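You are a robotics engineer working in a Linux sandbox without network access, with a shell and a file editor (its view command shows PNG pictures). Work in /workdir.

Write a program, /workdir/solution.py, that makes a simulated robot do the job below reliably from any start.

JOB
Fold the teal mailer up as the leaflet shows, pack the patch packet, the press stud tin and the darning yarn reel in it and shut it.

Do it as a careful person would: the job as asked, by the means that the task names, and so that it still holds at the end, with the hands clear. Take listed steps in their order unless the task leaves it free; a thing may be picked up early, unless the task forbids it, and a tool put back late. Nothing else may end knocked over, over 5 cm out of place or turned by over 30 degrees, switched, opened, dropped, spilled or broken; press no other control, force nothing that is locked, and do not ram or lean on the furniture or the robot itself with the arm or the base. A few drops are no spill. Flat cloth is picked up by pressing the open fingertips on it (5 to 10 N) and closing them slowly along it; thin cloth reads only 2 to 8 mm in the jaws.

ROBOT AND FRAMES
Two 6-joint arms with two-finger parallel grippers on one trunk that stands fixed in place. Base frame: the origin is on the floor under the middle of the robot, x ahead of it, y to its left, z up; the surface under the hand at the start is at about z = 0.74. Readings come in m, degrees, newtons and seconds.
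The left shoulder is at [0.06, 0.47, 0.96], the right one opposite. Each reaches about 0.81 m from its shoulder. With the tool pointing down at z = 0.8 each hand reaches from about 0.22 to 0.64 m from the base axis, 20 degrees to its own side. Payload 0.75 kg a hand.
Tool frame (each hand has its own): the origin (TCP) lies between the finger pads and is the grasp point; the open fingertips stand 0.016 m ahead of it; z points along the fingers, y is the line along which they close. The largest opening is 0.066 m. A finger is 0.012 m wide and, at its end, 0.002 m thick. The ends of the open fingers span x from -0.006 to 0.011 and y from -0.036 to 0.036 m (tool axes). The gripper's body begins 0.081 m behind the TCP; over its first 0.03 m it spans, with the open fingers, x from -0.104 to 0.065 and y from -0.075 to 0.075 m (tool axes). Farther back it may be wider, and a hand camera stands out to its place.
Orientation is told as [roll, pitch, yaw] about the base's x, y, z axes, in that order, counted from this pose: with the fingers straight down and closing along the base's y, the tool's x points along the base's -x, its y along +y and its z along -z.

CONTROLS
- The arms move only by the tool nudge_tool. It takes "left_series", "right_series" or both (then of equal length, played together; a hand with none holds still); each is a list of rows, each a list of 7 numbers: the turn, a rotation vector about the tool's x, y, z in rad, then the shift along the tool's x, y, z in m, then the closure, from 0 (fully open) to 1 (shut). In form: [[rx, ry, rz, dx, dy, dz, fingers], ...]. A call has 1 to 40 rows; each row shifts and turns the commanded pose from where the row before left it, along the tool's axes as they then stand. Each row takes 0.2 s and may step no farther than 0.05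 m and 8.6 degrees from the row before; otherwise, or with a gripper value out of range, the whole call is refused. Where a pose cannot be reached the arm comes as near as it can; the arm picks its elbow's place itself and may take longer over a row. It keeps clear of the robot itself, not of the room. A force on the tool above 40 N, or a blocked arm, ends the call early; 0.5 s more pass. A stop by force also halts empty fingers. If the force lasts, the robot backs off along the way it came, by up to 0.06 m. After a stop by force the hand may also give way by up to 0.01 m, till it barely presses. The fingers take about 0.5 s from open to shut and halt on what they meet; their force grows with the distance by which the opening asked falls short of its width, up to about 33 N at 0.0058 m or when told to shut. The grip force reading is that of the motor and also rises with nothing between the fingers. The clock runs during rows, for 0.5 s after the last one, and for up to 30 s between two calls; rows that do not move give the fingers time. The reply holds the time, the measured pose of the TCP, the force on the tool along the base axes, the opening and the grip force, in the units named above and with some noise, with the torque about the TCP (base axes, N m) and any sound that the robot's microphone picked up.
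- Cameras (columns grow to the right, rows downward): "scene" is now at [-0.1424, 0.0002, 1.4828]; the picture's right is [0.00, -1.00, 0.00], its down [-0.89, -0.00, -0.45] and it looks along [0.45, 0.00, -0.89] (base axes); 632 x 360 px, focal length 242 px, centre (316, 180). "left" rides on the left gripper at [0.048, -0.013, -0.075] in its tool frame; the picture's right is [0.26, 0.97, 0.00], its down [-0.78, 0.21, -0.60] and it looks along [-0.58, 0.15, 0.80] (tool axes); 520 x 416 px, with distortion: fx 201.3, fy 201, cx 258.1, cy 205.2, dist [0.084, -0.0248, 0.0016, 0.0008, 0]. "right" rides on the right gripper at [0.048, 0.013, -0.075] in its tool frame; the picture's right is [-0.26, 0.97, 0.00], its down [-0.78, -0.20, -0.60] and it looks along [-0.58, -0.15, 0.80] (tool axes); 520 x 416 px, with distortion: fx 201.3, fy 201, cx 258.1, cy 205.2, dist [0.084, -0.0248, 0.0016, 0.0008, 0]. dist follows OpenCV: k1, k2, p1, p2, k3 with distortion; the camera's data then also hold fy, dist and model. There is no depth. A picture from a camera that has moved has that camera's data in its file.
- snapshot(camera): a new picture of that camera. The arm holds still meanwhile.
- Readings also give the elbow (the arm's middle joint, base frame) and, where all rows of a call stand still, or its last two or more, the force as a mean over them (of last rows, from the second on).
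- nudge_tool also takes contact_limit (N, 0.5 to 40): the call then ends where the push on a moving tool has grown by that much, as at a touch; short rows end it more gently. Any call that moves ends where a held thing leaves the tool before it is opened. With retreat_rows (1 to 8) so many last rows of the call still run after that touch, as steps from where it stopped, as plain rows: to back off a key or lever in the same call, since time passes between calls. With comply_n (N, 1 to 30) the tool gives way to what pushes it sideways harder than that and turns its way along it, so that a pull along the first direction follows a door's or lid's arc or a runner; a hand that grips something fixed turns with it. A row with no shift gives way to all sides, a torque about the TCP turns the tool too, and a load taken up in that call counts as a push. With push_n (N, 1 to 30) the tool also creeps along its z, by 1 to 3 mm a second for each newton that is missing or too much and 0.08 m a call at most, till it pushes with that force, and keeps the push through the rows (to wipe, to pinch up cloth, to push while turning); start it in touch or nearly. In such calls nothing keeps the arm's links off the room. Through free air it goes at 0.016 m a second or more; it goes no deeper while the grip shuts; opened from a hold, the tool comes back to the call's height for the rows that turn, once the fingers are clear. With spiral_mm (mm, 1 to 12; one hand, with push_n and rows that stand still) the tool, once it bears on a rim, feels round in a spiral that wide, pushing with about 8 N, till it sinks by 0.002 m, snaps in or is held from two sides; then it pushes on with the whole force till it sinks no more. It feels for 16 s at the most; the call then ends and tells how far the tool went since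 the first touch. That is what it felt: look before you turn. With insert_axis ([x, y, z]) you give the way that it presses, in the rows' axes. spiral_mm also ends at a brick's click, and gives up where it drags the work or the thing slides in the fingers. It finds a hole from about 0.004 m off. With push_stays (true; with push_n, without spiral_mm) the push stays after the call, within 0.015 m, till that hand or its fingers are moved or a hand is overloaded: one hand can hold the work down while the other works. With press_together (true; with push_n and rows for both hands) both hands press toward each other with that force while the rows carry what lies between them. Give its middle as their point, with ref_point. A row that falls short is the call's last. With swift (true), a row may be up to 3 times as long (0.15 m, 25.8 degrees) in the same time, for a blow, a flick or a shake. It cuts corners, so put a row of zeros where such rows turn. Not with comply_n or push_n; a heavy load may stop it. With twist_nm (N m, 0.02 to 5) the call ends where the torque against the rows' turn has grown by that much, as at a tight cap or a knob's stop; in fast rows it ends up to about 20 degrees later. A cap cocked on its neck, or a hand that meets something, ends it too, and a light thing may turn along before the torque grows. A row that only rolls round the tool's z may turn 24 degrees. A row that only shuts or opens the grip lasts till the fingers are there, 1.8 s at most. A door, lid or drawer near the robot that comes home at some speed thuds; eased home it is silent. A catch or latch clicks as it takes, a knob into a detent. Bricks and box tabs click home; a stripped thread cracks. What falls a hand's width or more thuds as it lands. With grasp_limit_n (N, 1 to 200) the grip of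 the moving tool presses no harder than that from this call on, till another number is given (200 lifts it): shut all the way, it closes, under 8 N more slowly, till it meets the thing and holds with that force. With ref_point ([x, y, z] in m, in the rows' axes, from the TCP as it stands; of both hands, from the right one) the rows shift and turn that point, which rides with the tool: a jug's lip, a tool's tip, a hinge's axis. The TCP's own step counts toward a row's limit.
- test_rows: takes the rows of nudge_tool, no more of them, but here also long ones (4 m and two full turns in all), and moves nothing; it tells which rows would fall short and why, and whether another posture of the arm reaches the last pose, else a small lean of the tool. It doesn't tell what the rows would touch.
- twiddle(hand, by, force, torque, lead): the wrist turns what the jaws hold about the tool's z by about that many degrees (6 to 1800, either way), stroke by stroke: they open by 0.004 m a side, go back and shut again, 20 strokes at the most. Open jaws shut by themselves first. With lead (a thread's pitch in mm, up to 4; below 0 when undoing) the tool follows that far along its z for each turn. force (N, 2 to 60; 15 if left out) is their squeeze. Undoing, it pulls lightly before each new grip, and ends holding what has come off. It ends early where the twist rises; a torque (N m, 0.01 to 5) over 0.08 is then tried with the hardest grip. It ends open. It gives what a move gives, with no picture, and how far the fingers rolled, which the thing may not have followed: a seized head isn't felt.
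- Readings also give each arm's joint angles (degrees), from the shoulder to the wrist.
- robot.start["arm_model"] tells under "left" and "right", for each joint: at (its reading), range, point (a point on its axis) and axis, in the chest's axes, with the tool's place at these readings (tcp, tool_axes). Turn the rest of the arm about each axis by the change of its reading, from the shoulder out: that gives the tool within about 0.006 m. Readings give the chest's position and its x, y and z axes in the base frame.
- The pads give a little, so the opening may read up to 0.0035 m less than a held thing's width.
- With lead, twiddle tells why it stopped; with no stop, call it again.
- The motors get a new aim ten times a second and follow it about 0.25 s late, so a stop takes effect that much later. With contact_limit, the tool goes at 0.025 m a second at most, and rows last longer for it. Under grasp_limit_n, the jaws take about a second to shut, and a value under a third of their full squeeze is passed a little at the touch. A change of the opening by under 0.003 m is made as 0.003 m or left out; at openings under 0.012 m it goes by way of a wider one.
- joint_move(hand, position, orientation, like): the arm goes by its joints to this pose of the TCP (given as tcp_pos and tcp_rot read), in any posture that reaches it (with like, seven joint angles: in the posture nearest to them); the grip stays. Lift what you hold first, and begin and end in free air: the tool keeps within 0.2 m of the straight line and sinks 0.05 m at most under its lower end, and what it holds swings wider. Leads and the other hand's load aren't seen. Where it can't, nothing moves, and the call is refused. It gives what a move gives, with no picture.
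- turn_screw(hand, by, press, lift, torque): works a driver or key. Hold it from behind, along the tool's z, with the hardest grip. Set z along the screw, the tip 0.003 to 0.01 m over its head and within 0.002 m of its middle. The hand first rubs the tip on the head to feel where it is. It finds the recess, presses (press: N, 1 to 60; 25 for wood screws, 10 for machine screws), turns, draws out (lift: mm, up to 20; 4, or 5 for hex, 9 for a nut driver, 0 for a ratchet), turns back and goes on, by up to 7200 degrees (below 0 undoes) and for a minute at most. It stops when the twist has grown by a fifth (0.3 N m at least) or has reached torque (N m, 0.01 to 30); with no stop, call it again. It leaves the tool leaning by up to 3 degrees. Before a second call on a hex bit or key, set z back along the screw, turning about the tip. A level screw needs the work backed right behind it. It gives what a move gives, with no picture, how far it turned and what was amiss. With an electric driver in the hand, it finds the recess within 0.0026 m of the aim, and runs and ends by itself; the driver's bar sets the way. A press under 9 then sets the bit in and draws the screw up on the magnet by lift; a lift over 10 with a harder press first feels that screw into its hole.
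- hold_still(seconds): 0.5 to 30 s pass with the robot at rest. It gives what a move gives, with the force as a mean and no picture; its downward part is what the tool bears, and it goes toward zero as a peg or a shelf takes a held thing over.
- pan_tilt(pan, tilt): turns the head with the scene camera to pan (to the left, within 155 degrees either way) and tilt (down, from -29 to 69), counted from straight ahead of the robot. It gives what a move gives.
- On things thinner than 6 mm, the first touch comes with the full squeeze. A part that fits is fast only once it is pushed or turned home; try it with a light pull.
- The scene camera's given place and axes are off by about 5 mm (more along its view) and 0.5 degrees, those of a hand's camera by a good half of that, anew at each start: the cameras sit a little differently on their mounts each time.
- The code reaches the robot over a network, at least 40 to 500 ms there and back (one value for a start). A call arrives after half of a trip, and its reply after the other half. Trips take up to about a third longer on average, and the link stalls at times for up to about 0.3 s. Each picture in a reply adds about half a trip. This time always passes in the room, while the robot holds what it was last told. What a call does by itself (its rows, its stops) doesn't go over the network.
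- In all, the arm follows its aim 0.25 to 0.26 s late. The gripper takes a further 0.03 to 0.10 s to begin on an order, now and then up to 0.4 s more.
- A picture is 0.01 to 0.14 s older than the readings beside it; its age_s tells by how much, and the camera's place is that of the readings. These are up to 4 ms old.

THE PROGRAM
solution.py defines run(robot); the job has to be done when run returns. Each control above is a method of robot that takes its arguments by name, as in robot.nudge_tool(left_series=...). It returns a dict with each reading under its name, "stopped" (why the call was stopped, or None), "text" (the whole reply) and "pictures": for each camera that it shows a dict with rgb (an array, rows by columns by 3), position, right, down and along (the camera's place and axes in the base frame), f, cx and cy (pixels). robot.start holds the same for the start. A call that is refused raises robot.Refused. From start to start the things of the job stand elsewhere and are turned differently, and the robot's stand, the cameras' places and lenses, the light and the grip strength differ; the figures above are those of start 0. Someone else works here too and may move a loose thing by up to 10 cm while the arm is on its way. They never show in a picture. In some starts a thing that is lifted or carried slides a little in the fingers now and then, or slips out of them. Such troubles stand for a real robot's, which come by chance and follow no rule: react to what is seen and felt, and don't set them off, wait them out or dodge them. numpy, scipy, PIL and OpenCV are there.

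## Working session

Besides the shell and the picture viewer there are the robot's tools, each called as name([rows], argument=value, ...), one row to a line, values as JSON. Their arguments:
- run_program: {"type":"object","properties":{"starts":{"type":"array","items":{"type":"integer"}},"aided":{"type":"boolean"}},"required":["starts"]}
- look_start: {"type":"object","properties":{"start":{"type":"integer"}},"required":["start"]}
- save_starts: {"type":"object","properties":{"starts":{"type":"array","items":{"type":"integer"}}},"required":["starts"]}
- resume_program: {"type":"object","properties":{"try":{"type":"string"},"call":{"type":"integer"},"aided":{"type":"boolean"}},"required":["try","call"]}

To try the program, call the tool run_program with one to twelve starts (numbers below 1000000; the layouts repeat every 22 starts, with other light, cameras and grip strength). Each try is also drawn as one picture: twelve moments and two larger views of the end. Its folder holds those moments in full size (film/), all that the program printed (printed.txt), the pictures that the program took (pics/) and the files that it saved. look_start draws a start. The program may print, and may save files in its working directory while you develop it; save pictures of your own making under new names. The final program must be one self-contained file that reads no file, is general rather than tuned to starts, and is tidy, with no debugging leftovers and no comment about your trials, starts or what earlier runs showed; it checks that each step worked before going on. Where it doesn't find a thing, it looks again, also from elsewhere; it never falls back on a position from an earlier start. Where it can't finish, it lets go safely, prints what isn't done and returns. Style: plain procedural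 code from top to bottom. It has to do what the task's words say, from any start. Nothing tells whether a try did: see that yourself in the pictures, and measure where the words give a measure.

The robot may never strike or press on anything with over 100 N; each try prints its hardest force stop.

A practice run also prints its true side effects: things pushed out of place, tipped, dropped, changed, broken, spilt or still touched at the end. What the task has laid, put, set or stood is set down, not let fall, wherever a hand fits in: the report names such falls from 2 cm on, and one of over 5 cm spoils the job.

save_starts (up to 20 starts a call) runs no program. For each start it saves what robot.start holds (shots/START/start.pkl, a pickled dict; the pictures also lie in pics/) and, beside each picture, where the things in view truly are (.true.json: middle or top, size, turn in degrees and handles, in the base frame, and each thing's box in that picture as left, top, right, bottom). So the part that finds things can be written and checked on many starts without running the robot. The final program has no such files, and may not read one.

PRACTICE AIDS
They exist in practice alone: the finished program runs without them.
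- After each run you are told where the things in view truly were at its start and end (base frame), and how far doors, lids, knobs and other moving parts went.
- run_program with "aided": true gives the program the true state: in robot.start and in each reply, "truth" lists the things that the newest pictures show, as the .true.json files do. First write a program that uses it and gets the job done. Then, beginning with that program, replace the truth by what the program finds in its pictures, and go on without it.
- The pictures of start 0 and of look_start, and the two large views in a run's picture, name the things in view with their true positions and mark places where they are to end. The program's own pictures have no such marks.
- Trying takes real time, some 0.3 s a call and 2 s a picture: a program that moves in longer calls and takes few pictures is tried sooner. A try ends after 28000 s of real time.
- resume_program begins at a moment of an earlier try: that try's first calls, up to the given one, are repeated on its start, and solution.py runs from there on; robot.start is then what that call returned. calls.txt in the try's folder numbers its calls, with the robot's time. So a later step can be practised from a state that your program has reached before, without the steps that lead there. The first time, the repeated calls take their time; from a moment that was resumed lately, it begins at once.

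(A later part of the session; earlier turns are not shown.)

```bash
cd /workdir && cat d2/e_see.py d2/f_find.py d2/g_look.py
```

```text
# ---------------------------------------------------------------- seeing

def make_rim():
    """Points along the panels' outlines with their panel, outward direction and kind, and a map of the panels."""
    names = list(PANELS)
    labels = np.full((600, 600), -1, np.int32)
    points, outward, owner = [], [], []
    for k, name in enumerate(names):
        outline = np.array(PANELS[name][3], float)
        cv2.fillPoly(labels, [np.round(outline + 300).astype(np.int32)], k)
        for a, b in zip(outline, np.roll(outline, -1, 0)):
            length = np.linalg.norm(b - a)
            count = int(length / 5)
            for u in (np.arange(count) + 1) / (count + 1):
                points.append([*(a + (b - a) * u), MID])
                outward.append([(b - a)[1] / length, (a - b)[0] / length, 0])
                owner.append(k)
    points, outward = np.array(points), np.array(outward)
    beyond = np.round(points + 1.2 * outward + 300).astype(int)
    neighbour = labels[beyond[:, 1], beyond[:, 0]]
    joined = lambda a, b: b >= 0 and (PANELS[names[a]][0] == names[b] or PANELS[names[b]][0] == names[a])
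    return points, outward, np.array(owner), np.array([not joined(a, b) for a, b in zip(owner, neighbour)]), labels


def carried_by(name):
    return [name] + carried_by(PANELS[name][0]) if name != "base" else []


RIM, RIM_OUT, RIM_PANEL, RIM_CUT, PANEL_MAP = make_rim()
MOVED_BY = np.array([[crease in carried_by(name) for crease in CREASES] for name in PANELS])


def make_view(s, picture):
    """A picture with what is needed to place it; s is a hand or the scene camera."""
    rgb = cv2.GaussianBlur(picture["rgb"].astype(np.float32), (0, 0), 0.6)
    axes = Rotation.from_matrix(TO_TABLE @ np.column_stack([picture[k] for k in ("right", "down", "along")])).as_matrix()
    view = dict(s=s, rgb=rgb, bright=np.percentile(rgb.max(2), 90), place=to_table(picture["position"]), axes=axes,
                f=vec(picture["f"], picture.get("fy", picture["f"])), centre=vec(picture["cx"], picture["cy"]),
                dist=vec(*picture.get("dist", (0, 0, 0, 0, 0))))
    if s != SCENE:
        p, R = pose_read(s)
        view.update(q=motor_joints(s), place=R.T @ (view["place"] - p), axes=R.T @ axes)
    return placed(view)


def placed(view):
    """The view with the camera's true place c and axes R, by the calibration."""
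    s = view["s"]
    p, R = (view["place"], view["axes"]) if s == SCENE else true_pose(s, view["q"])
    c, axes = (p, R) if s == SCENE else (p + R @ view["place"], R @ view["axes"])
    return dict(view, pivot=p, c=c + axes @ S["mount"][s][:3], R=axes @ turn(S["mount"][s][3:]))


def project(view, points):
    local = (points - view["c"]) @ view["R"]
    x, y = (local[..., i] / np.maximum(local[..., 2], 1) for i in (0, 1))
    k1, k2, p1, p2, k3 = view["dist"]
    r = np.minimum(x * x + y * y, 3)
    gain = 1 + r * (k1 + r * (k2 + r * k3))
    return np.stack([x * gain + 2 * p1 * x * y + p2 * (r + 2 * x * x), y * gain + p1 * (r + 2 * y * y) + 2 * p2 * x * y], -1) * view["f"] + view["centre"]


def colours(view, pixels):
    """The colours at a two-dimensional array of places; black outside the picture."""
    return cv2.remap(view["rgb"], pixels.astype(np.float32), None, cv2.INTER_LINEAR)


def tealness(rgb):
    return (rgb[..., 1] - rgb[..., 0]) / (rgb[..., 1] + rgb[..., 0] + 30)


def background(view, rgb):
    """Where a colour is neither the mailer's face nor the dark robot."""
    level = rgb.max(-1) / view["bright"]
    return (tealness(rgb) < 0.1) & ((level > 0.7) | ((level > 0.35) & (rgb[..., 0] > 1.3 * rgb[..., 2])))


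def first_hit(c, points, placed_panels, skip):
    """How far beyond each point (below 0: before it) the ray from c first meets a panel other than its own."""
    nearest = np.full(len(points), np.inf)
    length = np.linalg.norm(points - c, axis=1)
    for k, (p0, R0) in enumerate(placed_panels):
        start, way = (c - p0) @ R0, (points - c) @ R0
        t = (MID - start[2]) / (way[:, 2] + 1e-9)
        x, y = np.clip(start[:2] + t[:, None] * way[:, :2] + 300.5, 0, 599).astype(int).T
        nearest = np.where((PANEL_MAP[y, x] == k) & (t > 0) & (skip != k), np.minimum(nearest, (t - 1) * length), nearest)
    return nearest


def outline_in(view, box):
    """The rim points where teal should end in a view: panel, place, pixel, normal and pixels per mm of motion."""
    panels = list(frames(box).values())
    p0, R0 = (np.array([panel[i] for panel in panels])[RIM_PANEL] for i in (0, 1))
    points, out = p0 + np.einsum("nij,nj->ni", R0, RIM), np.einsum("nij,nj->ni", R0, RIM_OUT)
    ray = points - view["c"]
    distance = np.linalg.norm(ray, axis=1)
    ray /= distance[:, None]
    facing = -(ray * R0[:, :, 2]).sum(1)
    across = np.cross(np.cross(R0[:, :, 2], out), ray) * -np.sign(facing)[:, None]
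    slant = np.linalg.norm(across, axis=1)
    across /= slant[:, None] + 1e-9
    points = points + MID * np.where(RIM_CUT[:, None], R0[:, :, 2] * np.sign(facing)[:, None], across)
    pixels = project(view, points)
    scale = view["f"][0] / distance
    keep = ((ray @ view["R"][:, 2] > 0.5) & (slant > 0.3) & (abs(facing) * scale > 0.06)
            & ((pixels > 4) & (pixels < vec(*view["rgb"].shape[1::-1]) - 5)).all(1))
    points, pixels, across, panel, scale = points[keep], pixels[keep], across[keep], RIM_PANEL[keep], scale[keep]
    cut_face = (RIM_CUT * -CARD * (ray * out).sum(1))[keep] * scale
    free = np.isinf(first_hit(view["c"], points + across * (1 + 2 / scale)[:, None], panels, panel))
    keep = (first_hit(view["c"], points, panels, panel) > -4) & (free | (cut_face > 1.5))
    points, pixels, across = points[keep], pixels[keep], across[keep]
    slopes = np.stack([project(view, points + 0.1 * axis) - pixels for axis in EYE], -1) / 0.1
    along = np.einsum("nij,nj->ni", slopes, np.cross(across, points - view["c"]))
    normal = along[:, ::-1] * (-1, 1) / np.linalg.norm(along, axis=1)[:, None]
    gain = np.einsum("ni,nij->nj", normal, slopes)
    sign = np.sign((gain * across).sum(1))[:, None]
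    return panel[keep], points, pixels, normal * sign, gain * sign


def teal_ends(view, pixels, normals, reach):
    """How many pixels along its normal from each pixel the nearest end of the teal is; nan where there is none."""
    if not len(pixels):
        return np.zeros(0)
    count = int(2 * reach.max()) + 5
    steps = np.arange(-count, count + 1) / 2
    rgb = colours(view, pixels[:, None] + normals[:, None] * steps[:, None])
    green = rgb[..., 1] - rgb[..., 0]
    fall = green[:, :-2] - green[:, 2:]
    before, peak, after = fall[:, 2:-4], fall[:, 3:-3], fall[:, 4:-2]
    found = (peak > 4) & (peak >= before) & (peak > after) & (tealness(rgb[:, :-8]) > 0.14) & background(view, rgb[:, 8:])
    offsets = steps[4:-4] + 0.25 * (after - before) / np.maximum(2 * peak - before - after, 1e-3)
    offsets = np.where(found & (abs(offsets) < reach[:, None]), offsets, np.inf)
    best = offsets[np.arange(len(pixels)), abs(offsets).argmin(1)]
    return np.where(np.isinf(best), np.nan, best)


def twists(points, axes):
    """The motions, as columns of turn and shift, that one degree about each axis makes."""
    return np.radians(np.hstack([axes, np.cross(points, axes)])).T


def free_motions(point, axes=EYE):
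    return np.hstack([np.vstack([0 * EYE, axes]), twists(point, axes.T)])


def box_motions(box):
    """The motions of each panel for a change of the box's place, turn and creases."""
    panels = frames(box)
    hinges = [(panels[name][0] + panels[name][1] @ vec(*PANELS[name][1], MID), panels[name][1] @ vec(*PANELS[name][2], 0)) for name in CREASES]
    motions = np.hstack([free_motions(box["p"]), twists(*map(np.array, zip(*hinges)))])
    return motions * np.hstack([np.ones((len(PANELS), 6)), MOVED_BY])[:, None]


def changed(box, x):
    return dict({name: box[name] + a for name, a in zip(CREASES, x[6:])}, p=box["p"] + x[:3], R=turn(x[3:6]) @ box["R"])


def shifted(view, x):
    """The view with its camera moved, and turned about the fingertips or the head."""
    return dict(view, c=view["pivot"] + turn(x[3:]) @ (view["c"] - view["pivot"]) + x[:3], R=turn(x[3:]) @ view["R"])


def edge_rows(view, box, motions, cov):
    """Finds the outline in a view. motions tells how each unknown moves each panel against the camera."""
    panel, points, pixels, normals, gain = outline_in(view, box)
    J = np.einsum("ni,nik->nk", np.hstack([np.cross(points, gain), gain]), motions[panel])
    noise = np.hypot(0.25, 0.4 * np.linalg.norm(gain, axis=1))
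    spread = np.sqrt(((J @ cov) * J).sum(1) + noise ** 2)
    offsets = teal_ends(view, pixels, normals, np.clip(2.5 * spread, 2, 50))
    seen = np.isfinite(offsets)
    return J[seen] / noise[seen, None], offsets[seen] / noise[seen], (spread / noise)[seen]


def robust_step(rows, J0, r0):
    """The change that fits the edge rows best, given the plain rows J0 x = r0, and its covariance."""
    J, r, spread = (np.concatenate(part) for part in zip(*rows))
    x = np.zeros(J.shape[1])
    for narrow in (1, 0.8, 0.6, 0.5):
        weight = 0.15 / (1 + ((r - J @ x) / np.maximum(narrow * spread, 1.5)) ** 2) ** 2
        cov = np.linalg.inv((J.T * weight) @ J + J0.T @ J0)
        x = cov @ ((J.T * weight) @ r + J0.T @ r0)
    return x, cov, (abs(r - J @ x) < 2).sum()


def fit_box(views, guess, doubt, slack, holds):
    """Fits the mailer's place and creases to views. doubt: how far each may be from the guess; slack: each camera."""
    count = len(doubt)
    sigma = np.concatenate([doubt, *slack])
    x, cov = np.zeros(len(sigma)), np.diag(sigma ** 2)
    for _ in range(12):
        box = changed(guess, x[:count])
        motions = np.pad(box_motions(box), ((0, 0), (0, 0), (0, len(x) - count)))
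        J0, r0, rows = [np.diag(1 / sigma)], [-x / sigma], []
        for i, view in enumerate(views):
            own, relative = slice(count + 6 * i, count + 6 * i + 6), motions.copy()
            relative[:, :, own] = -free_motions(view["pivot"])
            rows.append(edge_rows(shifted(view, x[own]), box, relative, cov))
        for (panel, point, axes), (p, R), play_in_grip in holds:
            held = on(panel, point, axes, box=box)
            motion, local = motions[list(PANELS).index(panel)], frames(box)[panel][1].T
            J0.append(np.vstack([local @ (motion[3:] + np.cross(motion[:3].T, held["p"]).T), local @ np.degrees(motion[:3])]) / play_in_grip[:, None])
            r0.append(np.concatenate([local @ (p - held["p"]), local @ turn_of(R @ held["R"].T)]) / play_in_grip)
        step, sure, support = robust_step(rows, np.vstack(J0), np.concatenate(r0))
        x, cov = x + step, 0.5 * cov + 0.5 * sure
    return changed(guess, x[:count]), np.sqrt(np.diag(sure))[:count], support


def fit_cameras(views, guess):
    """Fits the errors of both arms and of the cameras' mounts, and the flat blank's place, to views of that blank."""
    sigma = np.concatenate([(6, 6, 0.2, 0.03, 0.03, 2), (3, 3, 4.5, 0.3, 0.3, 0.3)]
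                           + [(1.7, 1.7, 3, 0.2, 0.2, 0.2, 1.2, 0.6, 0.6, 3, 1.5, 2, 3, 3, 1.2, 0.2, 0.2, 0.01)] * 2)
    first = {SCENE: 6, LEFT: 12, RIGHT: 30}
    x, cov = np.zeros(len(sigma)), np.diag(sigma ** 2)
    for _ in range(18):
        for s, i in first.items():
            S["mount"][s] = x[i:i + 6]
            if s != SCENE:
                S["arm"][s] = x[i + 6:i + 18]
        box, rows = dict(guess, p=guess["p"] + x[:3], R=turn(x[3:6]) @ guess["R"]), []
        for view in map(placed, views):
            s, motions = view["s"], np.zeros((6, len(x)))
            own = [free_motions(view["c"], view["R"])]
            if s != SCENE:
                own += [twists(*chain(s, view["q"] + S["arm"][s][:6])[2:]), free_motions(shoulder(s))]
            motions[:, :6] = free_motions(box["p"])
            motions[:, first[s]:first[s] + 6 * len(own)] = -np.hstack(own)
            rows.append(edge_rows(view, box, np.broadcast_to(motions, (len(PANELS), 6, len(x))), cov))
        step, sure, support = robust_step(rows, np.diag(1 / sigma), -x / sigma)
        x, cov = x + step, 0.55 * cov + 0.45 * sure
    return box, [(abs(r) < 2).mean() if len(r) > 20 else 0 for _, r, _ in rows]


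def evidence(view):
    """For each pixel: 1 on teal, -1 where there is surely no mailer, 0 on the dark robot."""
    if "evidence" not in view:
        view["evidence"] = ((tealness(view["rgb"]) > 0.14) * 1.0 - background(view, view["rgb"])).astype(np.float32)
    return view["evidence"]


def silhouette(view, box):
    mask = np.zeros(view["rgb"].shape[:2], np.float32)
    for k, (p0, R0) in enumerate(frames(box).values()):
        pixels = project(view, p0 + RIM[RIM_PANEL == k] @ R0.T)
        cv2.fillPoly(mask, [np.clip(8 * pixels, -2e4, 2e4).astype(np.int32)], 1, shift=3)
    return mask


def cover(view, box):
    """The share of teal in what shows of the place where the box is thought to be."""
    seen = silhouette(view, box) * evidence(view)
    return (seen > 0).sum() / (abs(seen).sum() + 30)


def on_level(view, pixel, z):
    """The point at height z that a pixel of the scene camera shows."""
    ray = view["R"] @ vec(*(pixel - view["centre"]) / view["f"], 1)
    return view["c"] + ray * (z - view["c"][2]) / ray[2]


def locate(view, box):
    """Seeks the mailer, in its present shape, all over the near part of the table in a scene view."""
    middle = box["p"] + vec(0, 0, 0.4 * max(p[2] + R[2] @ vec(*np.mean(PANELS[name][3], 0), 0) for name, (p, R) in frames(box).items()))
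    teal = np.pad(evidence(view), 50)
    for turns in (np.arange(-60, 61, 6), np.arange(-9, 10, 1.5)):
        tries = []
        for yaw in turns:
            turned = dict(box, R=rz(yaw) @ box["R"])
            _, score, _, at = cv2.minMaxLoc(cv2.matchTemplate(teal, silhouette(view, turned), cv2.TM_CCORR))
            tries.append((score, on_level(view, project(view, middle) + at - 50, middle[2]) - middle, turned))
        _, shift, box = max(tries, key=lambda t: t[0])
        box, middle = dict(box, p=box["p"] + shift), middle + shift
    return box


def likeness(view, box):
    """The teal area, less the background's, in square mm, within the box's silhouette."""
    return (silhouette(view, box) * evidence(view)).sum() * (np.linalg.norm(box["p"] - view["c"]) / view["f"][0]) ** 2


def likeliest(views, boxes, guess):
    """The box that suits the views best; the guess stands unless another is clearly better."""
    return max([guess, *boxes], key=lambda box: sum(likeness(view, box) for view in views) + 200 * (box is guess))


# The things to pack: half length, half width and height. Their colours are told against the wood's.
PACKET, TIN, REEL = "patch packet", "press stud tin", "darning yarn reel"
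SIZE = {PACKET: (35, 22, 18), TIN: (24, 24, 20), REEL: (17, 17, 30)}
TINT = {name: vec(*t) for name, t in dict(paper=(0, -0.2, -0.3), blue=(-0.3, -0.55, -0.7), grey=(-0.3, -0.12, -0.18), cream=(0.15, -0.1, -0.17),
                                          red=(-0.6, 0.6, -0.08), flange=(0, 0.04, -0.06), hole=(-1, 0.05, 0), yarn=(-0.7, 0.1, 0.65)).items()}
TINT_WEIGHT = vec(0.3, 1.5, 1)
LEAST_SCORE = {PACKET: 0.68, TIN: 0.5, REEL: 0.57}


def tints(view):
    """Brightness, redness and yellowness of each pixel against the wood's; zero on the robot and the mailer."""
    def tint(rgb):
        logs = np.log(rgb + 12)
        return np.stack([logs.mean(-1), logs[..., 0] - logs[..., 1], logs[..., 1] - logs[..., 2]], -1)
    rgb = view["rgb"]
    X, Y = np.meshgrid(np.arange(-500, 501, 10.0), np.arange(240, 660, 10.0))
    table = colours(view, project(view, np.stack([X, Y, 0 * X], -1)))
    wood = tint(table[background(view, table)])
    teal = cv2.dilate(((tealness(rgb) > 0.05) & (rgb[..., 2] < 1.12 * rgb[..., 1])).astype(np.uint8), np.ones((3, 3)))
    level = np.maximum(rgb.max(2), 3 * (rgb[..., 1] - rgb[..., 2])) / view["bright"]
    shown = np.clip((level - 0.3) / 0.15, 0, 1) * (1 - teal)
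    return ((tint(rgb) - (np.median(wood, 0) if len(wood) else 0)) * TINT_WEIGHT * shown[..., None]).astype(np.float32)


def portrait(name, yaw, lean, step):
    """How a thing looks when a picture is laid on the level of its top; lean is the shift for each mm of depth."""
    length, width, height = SIZE[name]
    grid = np.stack(np.meshgrid(*[np.arange(-56, 57, step)] * 2), -1)
    picture = np.zeros((*grid.shape[:2], 3), np.float32)
    for depth in np.linspace(height, 0, 11):
        x, y = np.moveaxis((grid - lean * depth) @ rz(yaw)[:2, :2], -1, 0)
        r = np.hypot(x, y)
        if name == PACKET:
            inside = (abs(x) < length) & (abs(y) < width)
            parts = [(inside, "grey")] if depth else [(inside, "paper"), (inside & (y < -9.3), "blue")]
        elif name == TIN:
            parts = [(r < width, "red" if depth < 9 else "grey"), (r < (0 if depth else 21.3), "cream")]
        else:
            parts = [(r < 15.5, "yarn")] if 3 <= depth < 28 else [(r < width, "flange"), (r < 2.6, "hole")]
        for where, colour in parts:
            picture[where] = TINT[colour] * TINT_WEIGHT
    return picture


def match(view, tint, name, centre, reach, step, yaws):
    """The score, place and turn of the best likeness to a thing within reach of a centre."""
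    top = vec(*centre[:2], centre[2] + SIZE[name][2])
    X, Y = np.meshgrid(*(np.arange(-r - 56, r + 57, step) for r in reach))
    points = top + np.stack([X, Y, 0 * X], -1)
    patch = cv2.remap(tint, project(view, points).astype(np.float32), None, cv2.INTER_LINEAR)
    below = view["c"][1] + (points[..., 1] - view["c"][1]) * view["c"][2] / max(view["c"][2] - top[2], 30)
    patch[(below < TABLE_EDGE + 8) | (below > 690)] = 0
    ray = view["c"] - top
    tries = []
    for yaw in yaws if name == PACKET else [0]:
        picture = portrait(name, yaw, ray[:2] / max(ray[2], 30), step)
        window = cv2.dilate(picture.any(2).astype(np.float32), np.ones((2 * int(6 / step) + 1,) * 2))
        picture = cv2.GaussianBlur(picture, (0, 0), 0.9 * np.linalg.norm(ray) / view["f"][0] / step)
        energy = (picture ** 2).sum()
        there = np.maximum(cv2.matchTemplate((patch ** 2).sum(2), window, cv2.TM_CCORR), 0)
        _, score, _, at = cv2.minMaxLoc(cv2.matchTemplate(patch, picture, cv2.TM_CCORR) / np.sqrt(energy * (there + 0.1 * energy)))
        tries.append((score, centre + vec(*(step * vec(*at) - reach), 0), yaw))
    return max(tries, key=lambda t: t[0])


def find_in(view, name, centre, reach):
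    """A thing's place and turn in a view, or None."""
    tint = tints(view)
    _, p, yaw = match(view, tint, name, centre, reach, 2, np.arange(0, 360, 15))
    score, p, yaw = match(view, tint, name, p, (10, 10), 1, yaw + np.arange(-12, 13, 2))
    dev_note("find", name, view["s"], round(score, 2), p, yaw)
    return dict(p=p, yaw=wrap(yaw, 180)) if score > LEAST_SCORE[name] - 0.12 * (max(reach) < 50) else None


# ---------------------------------------------------------------- looking

SURVEY = [((60, 290, 190), (0.35, -0.7, 0.6), (1, 0, 0)), ((110, 450, 130), (0.42, 0, 0.9), (1, 0, 0)),
          ((50, 440, 70), (0.72, 0.45, 0.53), (0.2, -0.3, -1)), ((150, 340, 70), (0.87, 0.06, 0.48), (0, 0, -1)),
          ((180, 380, 70), (0.82, 0, 0.57), (0, -1, 0)), ((80, 370, 80), (0, -0.47, 0.88), (0, -1, 0)),
          ((230, 470, 110), (0, -0.33, 0.95), (0.8, 0.6, 0)), ((200, 400, 130), (0, -0.33, 0.95), (0, 1, 0)),
          ((40, 270, 70), (0.3, 0.42, 1), (0, 1, 0))]


def snap(s):
    camera = HAND.get(s, "scene")
    reply = S["robot"].snapshot(camera=camera)
    dev_snap(s, reply)
    return make_view(s, reply["pictures"][camera])


def parked(s):
    return dict(p=vec(300 * s, 330, 240), R=tool((0.15 * s, 0, 1), (0.6 * s, -0.8, 0)), push=NO_PUSH, wrist=1)


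def calibrate():
    """Both hands look at the flat blank from many sides, which tells how far the arms and cameras err."""
    S.update(arm={s: np.zeros(12) for s in HAND}, mount={s: np.zeros(6) for s in (*HAND, SCENE)})
    for s in HAND:
        take_over(s)
    move({s: [dict(parked(s), gap=66)] for s in HAND})
    S["reply"] = S["robot"].pan_tilt(pan=0, tilt=52)
    views = [snap(SCENE)]
    S["box"] = locate(views[0], flat_box(0, 350))
    require(cover(views[0], S["box"]) > 0.8, "the flat mailer is not in sight")
    for s in HAND:
        mirror = vec(s, 1, 1)
        for p, wrist, camera in SURVEY:
            move({s: [dict(p=mirror * p, R=tool(mirror * wrist, mirror * camera), wrist=1), {}]})
            views.append(snap(s))
        move({s: [parked(s)]})
    views.append(snap(SCENE))
    dev_note("flips", (evidence(views[0]) * evidence(views[-1]) < 0).sum())
    require((evidence(views[0]) * evidence(views[-1]) < 0).sum() < 150, "the mailer moved during the survey")
    S["box"], support = fit_cameras(views, S["box"])
    dev_calibrated(support)
    for s in HAND:
        S["aim"][s]["p"], S["aim"][s]["R"] = true_pose(s, S["joints"][s])
    require(np.median(support) > 0.7, "the survey's pictures do not agree")


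def levelled(box):
    return dict(box, p=vec(*box["p"][:2], 0), R=rz(yaw_of(box)))


def yaw_of(box):
    return np.degrees(np.arctan2(box["R"][1, 0], box["R"][0, 0]))


def look(*hands, others=()):
    """Updates the mailer's place and creases from the scene camera and these hands'. others: what else it may be like."""
    if dev_dry(): return
    views = [snap(s) for s in (SCENE, *hands)]
    box, doubt = likeliest(views, others, S["box"]), (5, 5, 2, 2, 2, 3)
    if box["p"][2] > 12:
        doubt = (5, 5, 5, 4, 4, 4)
    elif not S["hold"]:
        box, doubt = levelled(box), (5, 5, 0.5, 0.5, 0.5, 3)
        elsewhere = locate(views[0], box)
        if likeness(views[0], elsewhere) > 1.1 * likeness(views[0], box):
            box = likeliest(views, [dict(other, p=elsewhere["p"], R=elsewhere["R"]) for other in others], elsewhere)
    holds = [(hold, tip_pose(s), vec(3, 3, 1, 2, 2, 3)) for s, hold in S["hold"].items()]
    slack = [np.repeat((0.5, 0.03) if view["s"] == SCENE else (0.7, 0.15), 3) for view in views]
    dev_before(box, doubt, holds)
    S["box"], sigma, support = fit_box(views, box, [*doubt, *(S["doubt"][name] for name in CREASES)], slack, holds)
    dev_looked(views, sigma, support)
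    for s in S["hold"]:
        note_hold(s)
    return views


def note_hold(s):
    """Notes how far the card has slid and turned between the fingers of a hand."""
    panel, _, axes = S["hold"][s]
    p0, R0 = frames(S["box"])[panel]
    p, R = tip_pose(s)
    S["hold"][s] = (panel, vec(*((p - p0) @ R0)[:2], MID), rz(turn_of(R0.T @ R @ axes.T)[2]) @ axes)


def find(name):
    """Seeks a thing all over the table: with the scene camera, then with a hand's from several places."""
    if dev_dry(): return S["things"].setdefault(name, dict(p={PACKET: vec(-274, 523, 0), TIN: vec(311, 378, 0), REEL: vec(221, 505, 0)}[name], yaw=18))
    thing, s = find_in(snap(SCENE), name, vec(0, 440, 0), (480, 220)), PACKER[name]
    for x, y in ((340, 300), (340, 440), (260, 500)):
        if thing is None:
            move({s: [dict(parked(s), p=vec(x * s, y, 170)), {}]})
            thing = find_in(snap(s), name, vec((x - 40) * s, y + 50, 0), (150, 130))
    require(thing, "the %s is not in sight" % name)
    S["things"][name] = thing
    return thing
```

```bash
cd /workdir && cat d2/z_run.py d2/c_dev.py d2/dry.py mk.sh key.sh s2.sh sum.sh
```

```text
# ---------------------------------------------------------------- the job

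def draw_back():
    """After a mishap: forgets lost grips and parks each hand that neither carries a thing nor holds the mailer up."""
    for s in list(S["widths"]):
        if gap(s) < 0.4 * S["widths"][s] or S["hold"].get(s, ("front",))[0] not in ("front", "lid"):
            del S["widths"][s]
            S["hold"].pop(s, None)
    for s in HAND:
        if s not in S["widths"]:
            take_over(s)
            open_hand(s, gap(s) + 22)
            move({s: [backed(S["aim"][s], 60)]})
            move({s: [*outward(s, 30), parked(s)]})


def attempt(step, *arguments):
    """Whether a step worked within a few tries."""
    for again in range(4):
        try:
            if again:
                draw_back()
            step(*arguments)
            return True
        except RuntimeError as trouble:
            print("Trouble:", trouble)
            dev_peek()
            mark("trouble")
    return False


STEPS = [("cal", calibrate), ("walls", raise_walls), ("lbe", fold_ear, LEFT, "back"), ("lfe", fold_ear, LEFT, "front"),
         ("rbe", fold_ear, RIGHT, "back"), ("rfe", fold_ear, RIGHT, "front"), ("rwall", lock_wall, RIGHT), ("lwall", lock_wall, LEFT),
         ("packet", pack, PACKET), ("tin", pack, TIN), ("reel", pack, REEL),
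         ("creased", crease_wings), ("wings", squeeze_wings), ("tuck", crease_tuck), ("shut", shut_lid)]
FROM = []


def run(robot):
    begin(robot)
    steps = STEPS
    if robot.start["t"] > 1:
        steps = STEPS[[n for n, *_ in STEPS].index(resume(robot)) + 1:]
    try:
        for name, *step in steps:
            if not attempt(*step):
                print("NOT DONE", name)
                return
            mark(name)
    except Exception:
        import traceback
        print(traceback.format_exc())
        mark("crash")

import pickle, sys
np.set_printoptions(precision=1, suppress=True, linewidth=200)
DRY = "dry" in globals()
if not DRY:
    def print(*a): open("out.txt", "a").write(" ".join(str(x) for x in a) + "\n")
    def dev_check(tracks, shapes): pass
RES = []; LOG = []; HIST = {}
KEEP = ("command", "joints", "aim", "heading", "trim", "hold", "box", "arm", "mount", "droop", "things", "doubt", "widths", "fresh", "gauge", "truebox", "trueitems")
def dev_after():
    if DRY: return
    RES.append({s: (S["joints"][s].copy(), motor_joints(s), S["heading"][s].copy(), S["trim"][s].copy(), S["aim"][s]["push"], s in S["hold"], S["reply"]["t"]) for s in S["joints"]})
    for l in S["reply"]["text"].split("\n"):
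        if l and not l.startswith(("t:", "left_", "right_", "chest", "head pan", "left joints", "right joints", "stops so far")): print("   >>", l)
def mark(name):
    if DRY: print("==", name, round(S["reply"]["t"])); return
    S["nsnap_at"] = S.get("nsnap", -1); HIST[name] = pickle.dumps({k: S[k] for k in KEEP if k in S}); pickle.dump(HIST, open("state.pkl", "wb")); pickle.dump(LOG + [dict(tag="end", count=S.get("nsnap", -1) + 1)], open("log.pkl", "wb")); pickle.dump(RES, open("res.pkl", "wb"))
    print("== MARK", name, "t", S["reply"]["t"])
def resume(robot):
    import glob
    best = None
    for run in FROM:
        d = glob.glob("/workdir/runs/" + run + "*")[0]; H = pickle.load(open(d + "/state.pkl", "rb"))
        for name, t in dict(re.findall(r"MARK (\S+) t (\S+)", open(d + "/out.txt").read())).items():
            st = pickle.loads(H[name]); off = abs(float(t) - robot.start["t"]) + sum(np.linalg.norm(fk(s, st["joints"][s])[0] - pose_read(s)[0]) for s in HAND) / 20
            if best is None or off < best[0]: best = (off, name, H, run)
    _, name, H, run = best; HIST.update(H); S.update(pickle.loads(H[name])); print("resumed", run, name, round(best[0], 1))
    return {"both": "cal"}.get(name, name)
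TRUE = {"front wall": ("front", (0, -82.75)), "back wall": ("back", (0, 82.9)), "lid": ("lid", (0, 164.1)), "tuck flap": ("tuck", (0, 242))}
for _s in HAND:
    for _a, _b, _c in (("front ear", "front ear", (113.6, -81.6)), ("back ear", "back ear", (113.6, 81.6)), ("outer wall", "outer", (122.4, 0)), ("wall top", "top", (154.8, 0)), ("inner wall", "inner", (186.5, 0)), ("lid wing", "wing", (103.4, 165))):
        TRUE[side(_s, _a)] = (side(_s, _b), (_s * _c[0], _c[1]))
def true_box(truth, box):
    T = {t["name"].replace("teal mailer ", ""): t for t in truth}; box = dict(box); pts = []
    for k, (name, c) in TRUE.items():
        if k in T: box[name] = T[k]["now"]; pts.append((name, vec(*c, MID), to_table(T[k]["centre"])))
    if "teal mailer" in T: pts.append(("base", vec(0, 0, MID), to_table(T["teal mailer"]["centre"])))
    if len(pts) < 3: return box
    free = [k for k in ("back", "front") if k not in T and k + " wall" not in T and any(n in (("lid", "tuck", "left wing", "right wing") if k == "back" else ("left front ear", "right front ear")) for n, _, _ in pts)]
    B = np.array([p for _, _, p in pts])
    def res(x):
        F = frames(dict(box, p=x[:3], R=turn(x[3:6]), **dict(zip(free, x[6:])))); A = np.array([F[n][0] + F[n][1] @ c for n, c, _ in pts])
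        return np.r_[(A - B).ravel(), (x[3:6] - turn_of(box["R"])) * 0.02, (x[6:] - [box[k] for k in free]) * 0.02]
    x = least_squares(res, np.r_[box["p"], turn_of(box["R"]), [box[k] for k in free]], loss="soft_l1", f_scale=0.5).x
    return dict(box, p=x[:3], R=turn(x[3:6]), seen=[n for n, _, _ in pts] + free, **dict(zip(free, x[6:])))
def short(n): return n.replace("left ", "L").replace("right ", "R").replace("front ear", "fe").replace("back ear", "be")
def dev_dry(): return DRY
def dev_note(*a):
    if not DRY: print("   .", *a)
def where():
    import inspect
    f = [f for f in inspect.stack() if not f.function.startswith("dev_") and f.function not in ("where", "look", "snap")]
    return f[0].function + ("<" + f[1].function if f[0].function in ("pinch", "square_up") else "")
SNAPS = []
def dev_snap(s, r):
    S["nsnap"] = S.get("nsnap", -1) + 1; SNAPS.append(dict(s=s, n=S["nsnap"], reply={k: v for k, v in S["reply"].items() if k not in ("pictures", "arm_model", "truth")}))
    if "truth" in r: dev_truth(r["truth"])
def dev_truth(truth):
    box = true_box(truth, S.get("truebox") or flat_box(0, 350)); S["seen"] = S.get("seen", set()) | set(box.pop("seen", [])); S["truebox"] = box
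    for t in truth:
        if t["name"] in SIZE:
            p = to_table(t["centre"]); old = S.setdefault("trueitems", {}).get(t["name"]); S["trueitems"][t["name"]] = (p, t["yaw"], t["tilt"])
            if old is None or np.linalg.norm(old[0] - p) > 3: print("   ITEM", t["name"], gauged(dict(p=p, R=EYE))["p"], t["yaw"], t["tilt"], "t", S["reply"]["t"])
def gauged(box):
    p, R = S.get("gauge", (np.zeros(3), EYE)); return dict(box, p=p + R @ box["p"], R=R @ box["R"])
def dev_calibrated(support):
    LOG.append(dict(tag="cal", snaps=SNAPS[:], box=S["box"], arm=dict(S["arm"]), mount=dict(S["mount"]))); SNAPS.clear()
    print("cal support", np.array(support).round(2) * 100)
    if "truebox" in S:
        t = S["truebox"]; R = rz(yaw_of(S["box"]) - yaw_of(t)); S["gauge"] = ((S["box"]["p"] - R @ t["p"]) * (1, 1, 0), R)
        print("   true", t["p"], round(yaw_of(t), 1), "gauge", S["box"]["p"] - t["p"], round(yaw_of(S["box"]) - yaw_of(t), 2))
def shape_text(box, seen=None):
    plain = lambda k: abs(box[k]) < 1.5 or (S["doubt"][k] <= 0.5 and abs(S["box"][k]) > 50 and abs(box[k] - S["box"][k]) < 4)
    return "p %s r %s " % (box["p"], turn_of(box["R"])) + " ".join("%s=%.0f%s" % (short(k), box[k], "" if seen is None or k in seen else "?") for k in CREASES if not plain(k))
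def hold_text(box):
    out = ""
    for s, hold in S["hold"].items():
        p0, R0 = frames(box)[hold[0]]; p, R = tip_pose(s)
        out += " | %s dp %s dr %s err %s F %s" % (HAND[s][0].upper(), (R0.T @ (p - p0) - hold[1]).round(), turn_of(R0.T @ R @ hold[2].T).round(), (p - S["aim"][s]["p"]).round(), (TO_TABLE @ S["reply"][HAND[s] + "_ft_force"]).round())
    return out
def dev_before(box, doubt, holds): S["before"] = dict(guess=box, doubt=[*doubt, *(S["doubt"][k] for k in CREASES)], holds=holds, prior=S["box"])
def dev_looked(views, sigma, support):
    box = S["box"]; e = dict(S["before"], tag=where(), snaps=SNAPS[-len(views):], box=box, arm=dict(S["arm"]), mount=dict(S["mount"]), hold=dict(S["hold"]), sigma=sigma); SNAPS.clear(); seen = S.pop("seen", set())
    if "truth" in S["robot"].start:
        t = e["true"] = gauged(S["truebox"]); e["seen"] = seen
        print("#%d" % len(LOG), e["tag"], "t%d" % S["reply"]["t"], shape_text(t, seen), "ERR", box["p"] - t["p"], turn_of(box["R"] @ t["R"].T), " ".join("%s%+.0f" % (short(k), box[k] - t[k]) for k in CREASES if abs(box[k] - t[k]) > 3 and k in seen), "n", support)
    else: print("#%d" % len(LOG), e["tag"], "t%d" % S["reply"]["t"], "EST", shape_text(box), "n", support, "cover %.2f" % cover(views[0], box))
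    LOG.append(e)
def dev_peek(*cams):
    if DRY or "truth" not in S["robot"].start: return
    for s in (SCENE, *cams): snap(s)
    t = gauged(S["truebox"]); seen = S.pop("seen", set())
    print("#%d" % len(LOG), "(" + where() + ")", "t%d" % S["reply"]["t"], shape_text(t, seen), hold_text(t))
    LOG.append(dict(tag=where(), snaps=SNAPS[-1 - len(cams):], true=t, seen=seen, box=S["box"], arm=dict(S["arm"]), mount=dict(S["mount"]), hold=dict(S["hold"]))); SNAPS.clear()
# dry run: python3 d2/dry.py  (runs solution.py on a perfect fake robot, prints clearances per move)
import sys, functools, pickle
from scipy.spatial import ConvexHull
dry = True
exec(open(sys.argv[1] if len(sys.argv) > 1 else '/workdir/solution.py').read())
def boxpts(x, y, z): return [(a, b, c) for a in x for b in y for c in z]
def hulls(s, gap):
    g = gap / 2; H = {}
    for t, k in ((1, "f+"), (-1, "f-")):
        H[k] = boxpts((-6, 6), (t * g, t * (g + 2)), (16,)) + boxpts((-22, 24), (t * g, t * (g + 19)), (-47,)) + boxpts((-22, 28), (t * g, t * (g + 23)), (-58,)) + boxpts((-22, 20), (t * g, t * (g + 23)), (-81,))
    H["rail"] = boxpts((-24, 20), (-75, 75), (-81, -111)); H["motor"] = boxpts((-28, 28), (-32, 32), (-111, -222)); y = 15 * s
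    H["cam"] = boxpts((42, 65), (y - 12, y + 12), (-73, -97)) + boxpts((20,), (y - 5, y + 5), (-90, -98))
    H["bump"] = [(x, y, z) for y in (-21, 21) for x, z in ((-63, -114), (-102, -96), (-111, -117), (-73, -140), (-30, -114), (-30, -135))]
    return {k: np.array(v, float) - [0, 0, 16] for k, v in H.items()}
def _samp(P, d=7):
    P = np.array(P, float); out = []
    for a, b in zip(P, np.roll(P, -1, 0)):
        k = max(1, int(np.linalg.norm(b - a) / 4)); out += [a + (b - a) * i / k for i in range(k)]
    out += [(x, y) for x in np.arange(P[:, 0].min() + 2, P[:, 0].max(), d) for y in np.arange(P[:, 1].min() + 2, P[:, 1].max(), d) if cv2.pointPolygonTest(P.astype(np.float32), (x, y), False) > 0]
    return np.c_[np.array(out), np.full(len(out), 1.4)]
SAMP = {k: _samp(v[3]) for k, v in PANELS.items()}
@functools.lru_cache(None)
def planes(s, gap): return {k: np.unique(ConvexHull(v).equations.round(4), axis=0) for k, v in hulls(s, gap).items()}
@functools.lru_cache(None)
def hpts(s, gap):
    o = []
    for v in hulls(s, gap).values():
        for t in ConvexHull(v).simplices:
            a, b, c = v[t]; o += [a, b, c] + [x * u + y * (1 - u) for u in (.25, .5, .75) for x, y in ((a, b), (b, c), (a, c))]
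    return np.unique(np.array(o).round(1), axis=0)
def dist(s, aim, P, parts):
    Q = (P - aim["p"]) @ aim["R"]; best = (999, "", 0)
    for k, E in planes(s, max(3, round(aim["gap"]))).items():
        if k[0] not in parts: continue
        d = (Q @ E[:, :3].T + E[:, 3]).max(1); i = d.argmin()
        if d[i] < best[0]: best = (d[i], k, i)
    return best
FRAMES = []
def dev_check(tracks, shapes):
    n = max(len(t) for t in tracks.values()); W = {}; qs = dict(S["joints"])
    def note(k, v, what=""):
        if k not in W or v < W[k][0]: W[k] = (v, what)
    for i in range(n):
        box = shapes[i] if shapes else S.get("box") or flat_box(0, 350); F = frames(box)
        C = np.vstack([SAMP[k] @ F[k][1].T + F[k][0] for k in PANELS]); N = np.concatenate([[k] * len(SAMP[k]) for k in PANELS])
        aims = {s: tracks[s][min(i, len(tracks[s]) - 1)] if s in tracks else S["aim"][s] for s in HAND}
        pts = {s: hpts(s, max(3, round(a["gap"]))) @ a["R"].T + a["p"] for s, a in aims.items()}
        FRAMES.append((box, aims))
        if shapes: note("boxz", C[:, 2].min() - 1.4, short(N[C[:, 2].argmin()]))
        note("hands", min(dist(LEFT, aims[LEFT], pts[RIGHT], "frmcb")[0], dist(RIGHT, aims[RIGHT], pts[LEFT], "frmcb")[0]), "@%d" % i)
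        for s in tracks:
            h = HAND[s][0].upper(); a = aims[s]; P = pts[s]; body = hpts(s, max(3, round(a["gap"])))[:, 2] < -45
            d, k, j = dist(s, a, C, "rmcb"); note(h + "body", d - 1.4, "%s/%s@%d" % (k, short(N[j]), i))
            m = N != (S["hold"][s][0] if s in S["hold"] else "")
            d, k, j = dist(s, a, C[m], "f"); note(h + "fing", d - 1.4, "%s@%d" % (short(N[m][j]), i))
            note(h + "table", P[body, 2].min()); note(h + "plat", np.maximum(P[:, 1] - 179, P[:, 2] - 95).min())
            q = ik(s, a["p"], a["R"], qs[s]); note(h + "jump", 25 - abs(q - qs[s]).max(), "@%d" % i); qs[s] = q
            mg = np.minimum(JOINT_HIGH - q, q - JOINT_LOW); note(h + "joint", mg.min(), "q%d=%d@%d" % (mg.argmin(), q[mg.argmin()], i)); note(h + "q4", abs(q[4]))
            note(h + "reach", 605 - np.linalg.norm(a["p"] - WRIST * a["R"][:, 2] - shoulder(s)))
    lim = dict(boxz=-1, hands=25, body=18, fing=4, table=25, plat=20, jump=3, joint=8, q4=12, reach=25)
    import inspect; fr = [f for f in inspect.stack() if f.function not in ("dev_check", "move", "follow", "<module>")][0]
    bad = " ".join("%s=%.0f%s" % (k, v, "(" + w + ")" if w else "") for k, (v, w) in W.items() if v < lim[k if k in lim else k[1:]])
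    if bad: print("  f%d-%d %s:%d" % (len(FRAMES) - n, len(FRAMES) - 1, fr.function, fr.lineno), bad)
class Fake:
    class Refused(Exception): pass
    def __init__(self):
        self.start = pickle.load(open('/workdir/shots/6/start.pkl', 'rb')); self.r = dict(self.start)
    def nudge_tool(self, left_series=None, right_series=None, **kw):
        self.r = dict(self.r, t=self.r["t"] + 0.2 * len(left_series or right_series) + 0.8, stopped=None, text="click click")
        for s in HAND:
            q = S["joints"][s]; p, R = fk(s, q); h = HAND[s]
            self.r[h + "_tcp_pos"] = TO_TABLE.T @ (p - TIP * R[:, 2] + TABLE_Z * UP) / 1000
            self.r[h + "_tcp_rot"] = Rotation.from_matrix(TO_TABLE.T @ R @ np.diag([-1., 1, -1])).as_euler("xyz", degrees=True)
            self.r[h + "_joint angles"] = np.insert(q, 2, 0); self.r[h + "_finger_gap"] = max(S["aim"][s]["gap"], S["widths"].get(s, 2.2)) / 1000
        return self.r
    def joint_move(self, **kw): return self.r
    def pan_tilt(self, **kw): return self.r
    def hold_still(self, seconds): return self.r
def draw(idx, name='/workdir/v/a.png'):
    rows = []
    for i in idx:
        box, aims = FRAMES[i]; F = frames(box); row = []
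        for V in (np.array([[1, 0, 0], [0, -1, 0]]), np.array([[1, 0, 0], [0, 0, -1]]), np.array([[0, 1, 0], [0, 0, -1]])):
            im = np.full((300, 480, 3), 255, np.uint8); f = lambda P: (((P - [0, 375, 0]) @ V.T) * 0.8 + [240, 170 if V[1, 1] else 290]).astype(np.int32)
            for k, v in PANELS.items(): cv2.polylines(im, [f(np.c_[v[3], np.full(len(v[3]), 1.4)] @ F[k][1].T + F[k][0])], True, (120, 120, 0))
            for s, a in aims.items():
                for P in hulls(s, a["gap"]).values(): cv2.polylines(im, [cv2.convexHull(f(P @ a["R"].T + a["p"]))], True, (0, 0, 200) if s > 0 else (200, 0, 0))
            cv2.putText(im, str(i), (3, 15), 0, 0.5, (0, 0, 0)); row.append(im)
        rows.append(np.hstack(row))
    cv2.imwrite(name, np.vstack(rows))
import os
def calibrate():
    for s in HAND: take_over(s)
    S["box"] = flat_box(*eval(os.environ.get("B", "20,360,15"))); move({s: [dict(parked(s), gap=66)] for s in HAND})
STEPS[0] = ("cal", calibrate)
run(Fake())
pickle.dump(FRAMES, open('/workdir/dev/frames.pkl', 'wb'))
if len(sys.argv) > 2: draw([int(a) for a in sys.argv[2:]])
# sh mk.sh [mark RUN...] -> solution.py (dev build); prints the call numbers to resume from
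cat d2/a_base.py d2/b_move.py d2/c_dev.py d2/e_see.py d2/f_find.py d2/g_look.py d2/h_steps.py d2/z_run.py > solution.py
if [ -n "$1" ]; then m=$1; shift; echo "FROM = '$*'.split()" >> solution.py; for r in $*; do echo $r $(sh call.sh $r $m); done; fi
true
# sh key.sh RUN : one block of key figures per start
for d in runs/$1*; do python3 - $d <<'PY'
import sys,re
t=open(sys.argv[1]+'/out.txt').read(); L=t.split('\n'); o=[]
g=lambda l,k:(re.search(r'\b'+k+r'=(-?\d+)',l) or [0,'0'])[1]
for l in L:
    l=re.sub(r' +',' ',l)
    if l.startswith('== MARK'): o.append('['+l.split()[2]+']' if l.split()[2]!='shut' else '[shut t%s]'%l.split()[4])
    elif 'Trouble' in l or 'NOT DONE' in l or 'Traceback' in l or 'stopped in' in l or 'REFUSED' in l or 'thud' in l or 'out of reach' in l: o.append('\n  !!'+l.strip()[:110]+'\n ')
    elif '(fold_back_wall)' in l: o.append('b%s/%s'%(g(l,'back'),g(l,'lid')))
    elif '(roll_wall)' in l and 'gap' in o[-1]: o.append('b%s t%s/%s'%(g(l,'back'),g(l,'Rtop'),g(l,'Ltop')))
    elif re.match(r'#\d+ hold_front',l): o.append('b%s/%s'%(g(l,'back'),g(l,'lid')))
    elif re.match(r'#\d+ (squeeze_wings|crease_tuck|press_lid|\(tuck_in\))',l): o.append('w%s,%s l%s t%s'%(g(l,'Lwing'),g(l,'Rwing'),g(l,'lid'),g(l,'tuck')) if 'wings' in l else 'l%s t%s'%(g(l,'lid'),g(l,'tuck')))
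    elif re.match(r' \. (gap|click|flips)',l): o.append(l[3:].replace(' ',':'))
    elif l.startswith(' . ear'): o.append('e'+l.split()[2])
    elif l.startswith(' . onward'): o.append('slide')
    elif l.startswith(' . tips'): o[-1]+='.'
    elif l.startswith(' . in tray'): o.append('in'+l.split()[-1])
print(sys.argv[1][5:],' '.join(o))
PY
done
# sh s2.sh RUN mark lines [width]: log of the lid phase without the tray's settled creases
sh sum.sh $1 $2 400 | grep -v ITEM | sed 's/front=[89].?* back=[89].?* //; s/[LR]top=..?* //g; s/[LR]inner=..?* //g; s/[LR]top[+-][0-9]* //g; s/[LR]inner[+-][0-9]* //g' | head -$3 | cut -c1-${4:-220}
# sh sum.sh RUN [from-mark] [width] : compact log of all starts of a run
for d in runs/$1*; do echo "--- $d"; awk -v m="MARK $2 " 'BEGIN{on=(m=="MARK  ")} on{print} index($0,m){on=1}' $d/out.txt | grep -v -e '^cal support' -e ' \. find' -e 'stops so far' -e 'ITEM.*t [0-9]\.' | sed 's/\[ */[/g; s/\. / /g; s/\.\]/]/g; s/-0\([] ]\)/0\1/g; s/  */ /g' | cut -c1-${3:-200}; done
```

```bash
cd /workdir && sh mk.sh && python3 d2/dry.py 2>&1 | tail -40; sh s2.sh 044_start6 reel 40; cat ed.py
```

```text
  f589-608 roll_wall:1164 hands=18(@16) Lbody=17(rail/Linner@19) Lfing=-9(Linner@19)
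  f609-621 roll_wall:1166 hands=22(@4) Lfing=-10(Linner@3)
  f622-627 roll_wall:1168 Lfing=-9(Linner@0)
  f628-640 roll_wall:1172 hands=23(@6) Lfing=-1(Lbe@0)
  f641-653 lock_wall:1182 Lfing=-1(Linner@6)
  f654-658 lock_wall:1184 Lfing=0(Linner@0)
== lwall 188
  f677-678 hold_front:1102 Rfing=-0(Rinner@0)
  f679-685 let_go:977 Rfing=-0(Rinner@2)
  f788-803 set_down:1285 Lbody=16(cam/lid@13)
  f804-840 set_down:1288 Lbody=18(cam/Lwing@0)
== packet 237
  f886-901 set_down:1285 Rbody=15(cam/lid@13)
  f902-938 set_down:1288 Rbody=16(cam/lid@0)
== tin 266
== reel 296
  f1058-1063 pinch:967 Lfing=0(Lwing@3) Rfing=0(Rwing@3)
  f1074-1082 crease_wings:1358 hands=24(@8) Lbody=13(rail/tuck@8)
  f1083-1091 crease_wings:1358 hands=23(@7) Rbody=13(rail/tuck@8)
  f1101-1106 let_go:977 Lfing=1(Lwing@0) Rfing=1(Rwing@0)
== creased 315
  f1107-1142 squeeze_wings:1374 Lfing=-8(Lwing@34) Rfing=-8(Rwing@33)
  f1143-1154 squeeze_wings:1378 Lfing=-9(Lwing@2) Rfing=-8(Rwing@2)
== wings 326
  f1155-1168 back_tray:1392 Rbody=14(rail/lid@13) Rjoint=6(q1=61@13)
  f1169-1173 back_tray:1393 Rbody=12(rail/Rwing@3) Rfing=-2(back@3) Rjoint=6(q1=60@0)
  f1174-1191 pinch:958 Lreach=17
  f1192-1193 pinch:965 hands=19(@1) Lreach=19
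  f1194-1199 pinch:967 hands=20(@0) Lfing=0(tuck@3) Lreach=20
  f1200-1218 crease_tuck:1403 Lbody=10(rail/front@18) Lplat=-4
  f1226-1231 let_go:977 Lfing=3(tuck@0)
== tuck 348
  f1232-1236 back_tray:1393 Rbody=12(rail/Rwing@0) Rfing=-2(back@2)
  f1237-1269 tuck_in:1424 hands=23(@18) Lbody=18(cam/tuck@26) Lfing=-9(tuck@28) Ljoint=3(q1=64@18) Lreach=-8
  f1273-1277 tuck_in:1430 Lplat=16
  f1278-1280 tuck_in:1430 Lplat=8
  f1281-1290 press_lid:1444 Lplat=9
  f1291-1296 press_lid:1446 Lplat=17
  f1297-1325 press_lid:1449 Rfing=4(back@0) Rjoint=7(q1=60@2)
== shut 373
--- runs/044_start6
#63 centre_tray t417 p [4.4 365.5 0.1] r [0.4 0 1.6] ERR [0.4 2.2 -0.2] [-0.4 0 0 ] n 220
#64 pinch<crease_wings t422 p [4.5 365.6 0 ] r [0.4 0 1.6] ERR [0.2 0.5 0.5] [-0.6 0.1 0 ] n 452
#65 pinch<crease_wings t426 p [4.2 365.2 0.4] r [0.1 0 1.5] ERR [0.3 0.6 1.8] [-0.2 0 -0.1] n 394
#66 (crease_wings) t433 p [3.5 366.5 0.5] r [0.3 0.1 1.5] | L dp [1 2 1] dr [0 -1 0] err [0 0 1] F [-14 -8 0] | R dp [1 1 1] dr [0 0 0] err [-1 0 0] F [12 -6 1]
#67 (crease_wings) t439 p [3.2 365.8 0.4] r [0.1 0 1.8] | L dp [-1 2 2] dr [0 0 0] err [0 -1 0] F [-17 -7 0] | R dp [1 2 1] dr [0 0 0] err [-2 -1 0] F [10 -4 1]
#68 (crease_wings) t445 p [3.5 365.6 0.2] r [0.3 0.1 1.9] | L dp [0 1 1] dr [0 -1 0] err [0 -1 0] F [10 8 -4] | R dp [2 2 1] dr [0 0 0] err [-3 -1 0] F [14 -7 1]
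#69 crease_wings t449 p [3.4 365.9 0.1] r [0.3 0.1 1.2] Lwing=59 Rwing=59 ERR [0.5 1 -0.3] [-0.1 -0.1 0.1] n 381
== MARK creased t 449.9
#70 (squeeze_wings) t458 p [2.8 368.3 0 ] r [0.2 0 0.9] Lwing=124 Rwing=125 
#71 (squeeze_wings) t464 p [2 365.6 0.2] r [0.1 0.1 1.8] Lwing=164 Rwing=163 
#72 squeeze_wings t467 p [0.6 373.5 0 ] r [0.3 0 1.5] Lwing=95 Rwing=95 ERR [0.2 1 0.2] [-0.4 -0.1 -0.1] n 375
== MARK wings t 467.0
#73 centre_tray t467 p [0.6 373.5 0 ] r [0.3 0 1.5] Lwing=95 Rwing=95 ERR [0.3 2.2 0 ] [-0.3 0 0.2] n 167
#74 pinch<crease_tuck t476 p [0.6 373.6 0.1] r [0.2 0 1.3] Lwing=95 Rwing=95 ERR [0.6 1.5 0.2] [0 0.1 0 ] n 232
#75 pinch<crease_tuck t481 p [1.1 373.1 0 ] r [0 0 1.6] Lwing=95? Rwing=95 ERR [0.1 1.6 0.6] [0 0.1 -0.2] back+3 lid-4 n 207
#76 (crease_tuck) t489 p [-0.9 378.3 0.1] r [0.3 0.1 2.3] lid=6 tuck=94 Lwing=95? Rwing=95 | L dp [2 1 1] dr [1 0 1] err [-1 -1 -1] F [-6 -2 7]
#77 crease_tuck t494 p [0.6 366.1 0.3] r [0.1 0.1 2.1] tuck=53 Lwing=95? Rwing=95 ERR [0.1 9.2 -0.2] [-0.1 0.1 -0.4] tuck-4 n 130
== MARK tuck t 494.3
#78 (tuck_in) t504 p [-0.1 367.8 0.3] r [0.2 0 1.9] lid=16 tuck=122 Lwing=95? Rwing=95 
 >> stopped in row 2 (left hand): the held thing left the tool; the commanded pose is now the measured one
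#79 (tuck_in) t510 p [-1.4 371.4 0.1] r [0.3 0.1 3.2] lid=47 tuck=120 Lwing=95? Rwing=95 
#80 (tuck_in) t511 p [-1.1 371.7 0.2] r [0.2 0.1 3.2] lid=57 tuck=115 Lwing=95? Rwing=95 
#81 (tuck_in) t513 p [-1.1 372.6 0.2] r [0.3 0.1 3.4] lid=68 tuck=114 Lwing=95? Rwing=95 
== MARK entered t 513.1
#82 (press_lid) t516 p [0.7 379.4 0.2] r [0.1 0 0.9] lid=68 tuck=103 Lwing=95? Rwing=95 
#83 (press_lid) t522 p [0.4 381.1 0.1] r [0.1 0.1 -0.3] lid=91 tuck=88 Lwing=95? Rwing=95 
#84 press_lid t529 p [0.1 380 0.1] r [0.3 0.1 -0.5] lid=91 tuck=88 Lwing=95? Rwing=95 ERR [0.2 2.6 -0.1] [-0.3 -0.1 0 ] back+3 Rwing-5 n 224
== MARK shut t 529.4
def sub(f, a, b, n=1):
    f = '/workdir/d2/' + f; t = open(f).read(); assert t.count(a) >= 1, (f, a); assert n == 0 or t.count(a) == 1, ("ambiguous", f, a); open(f, 'w').write(t.replace(a, b))
def func(f, name, text):
    import re
    f = '/workdir/d2/' + f; t = open(f).read(); m = re.search(r'^def %s\(.*?(?=^\S|\Z)' % name, t, re.S | re.M); assert m, name
    tail = re.search(r'\n*$', m[0])[0]; open(f, 'w').write(t[:m.start()] + text.strip('\n') + tail + t[m.end():])
```

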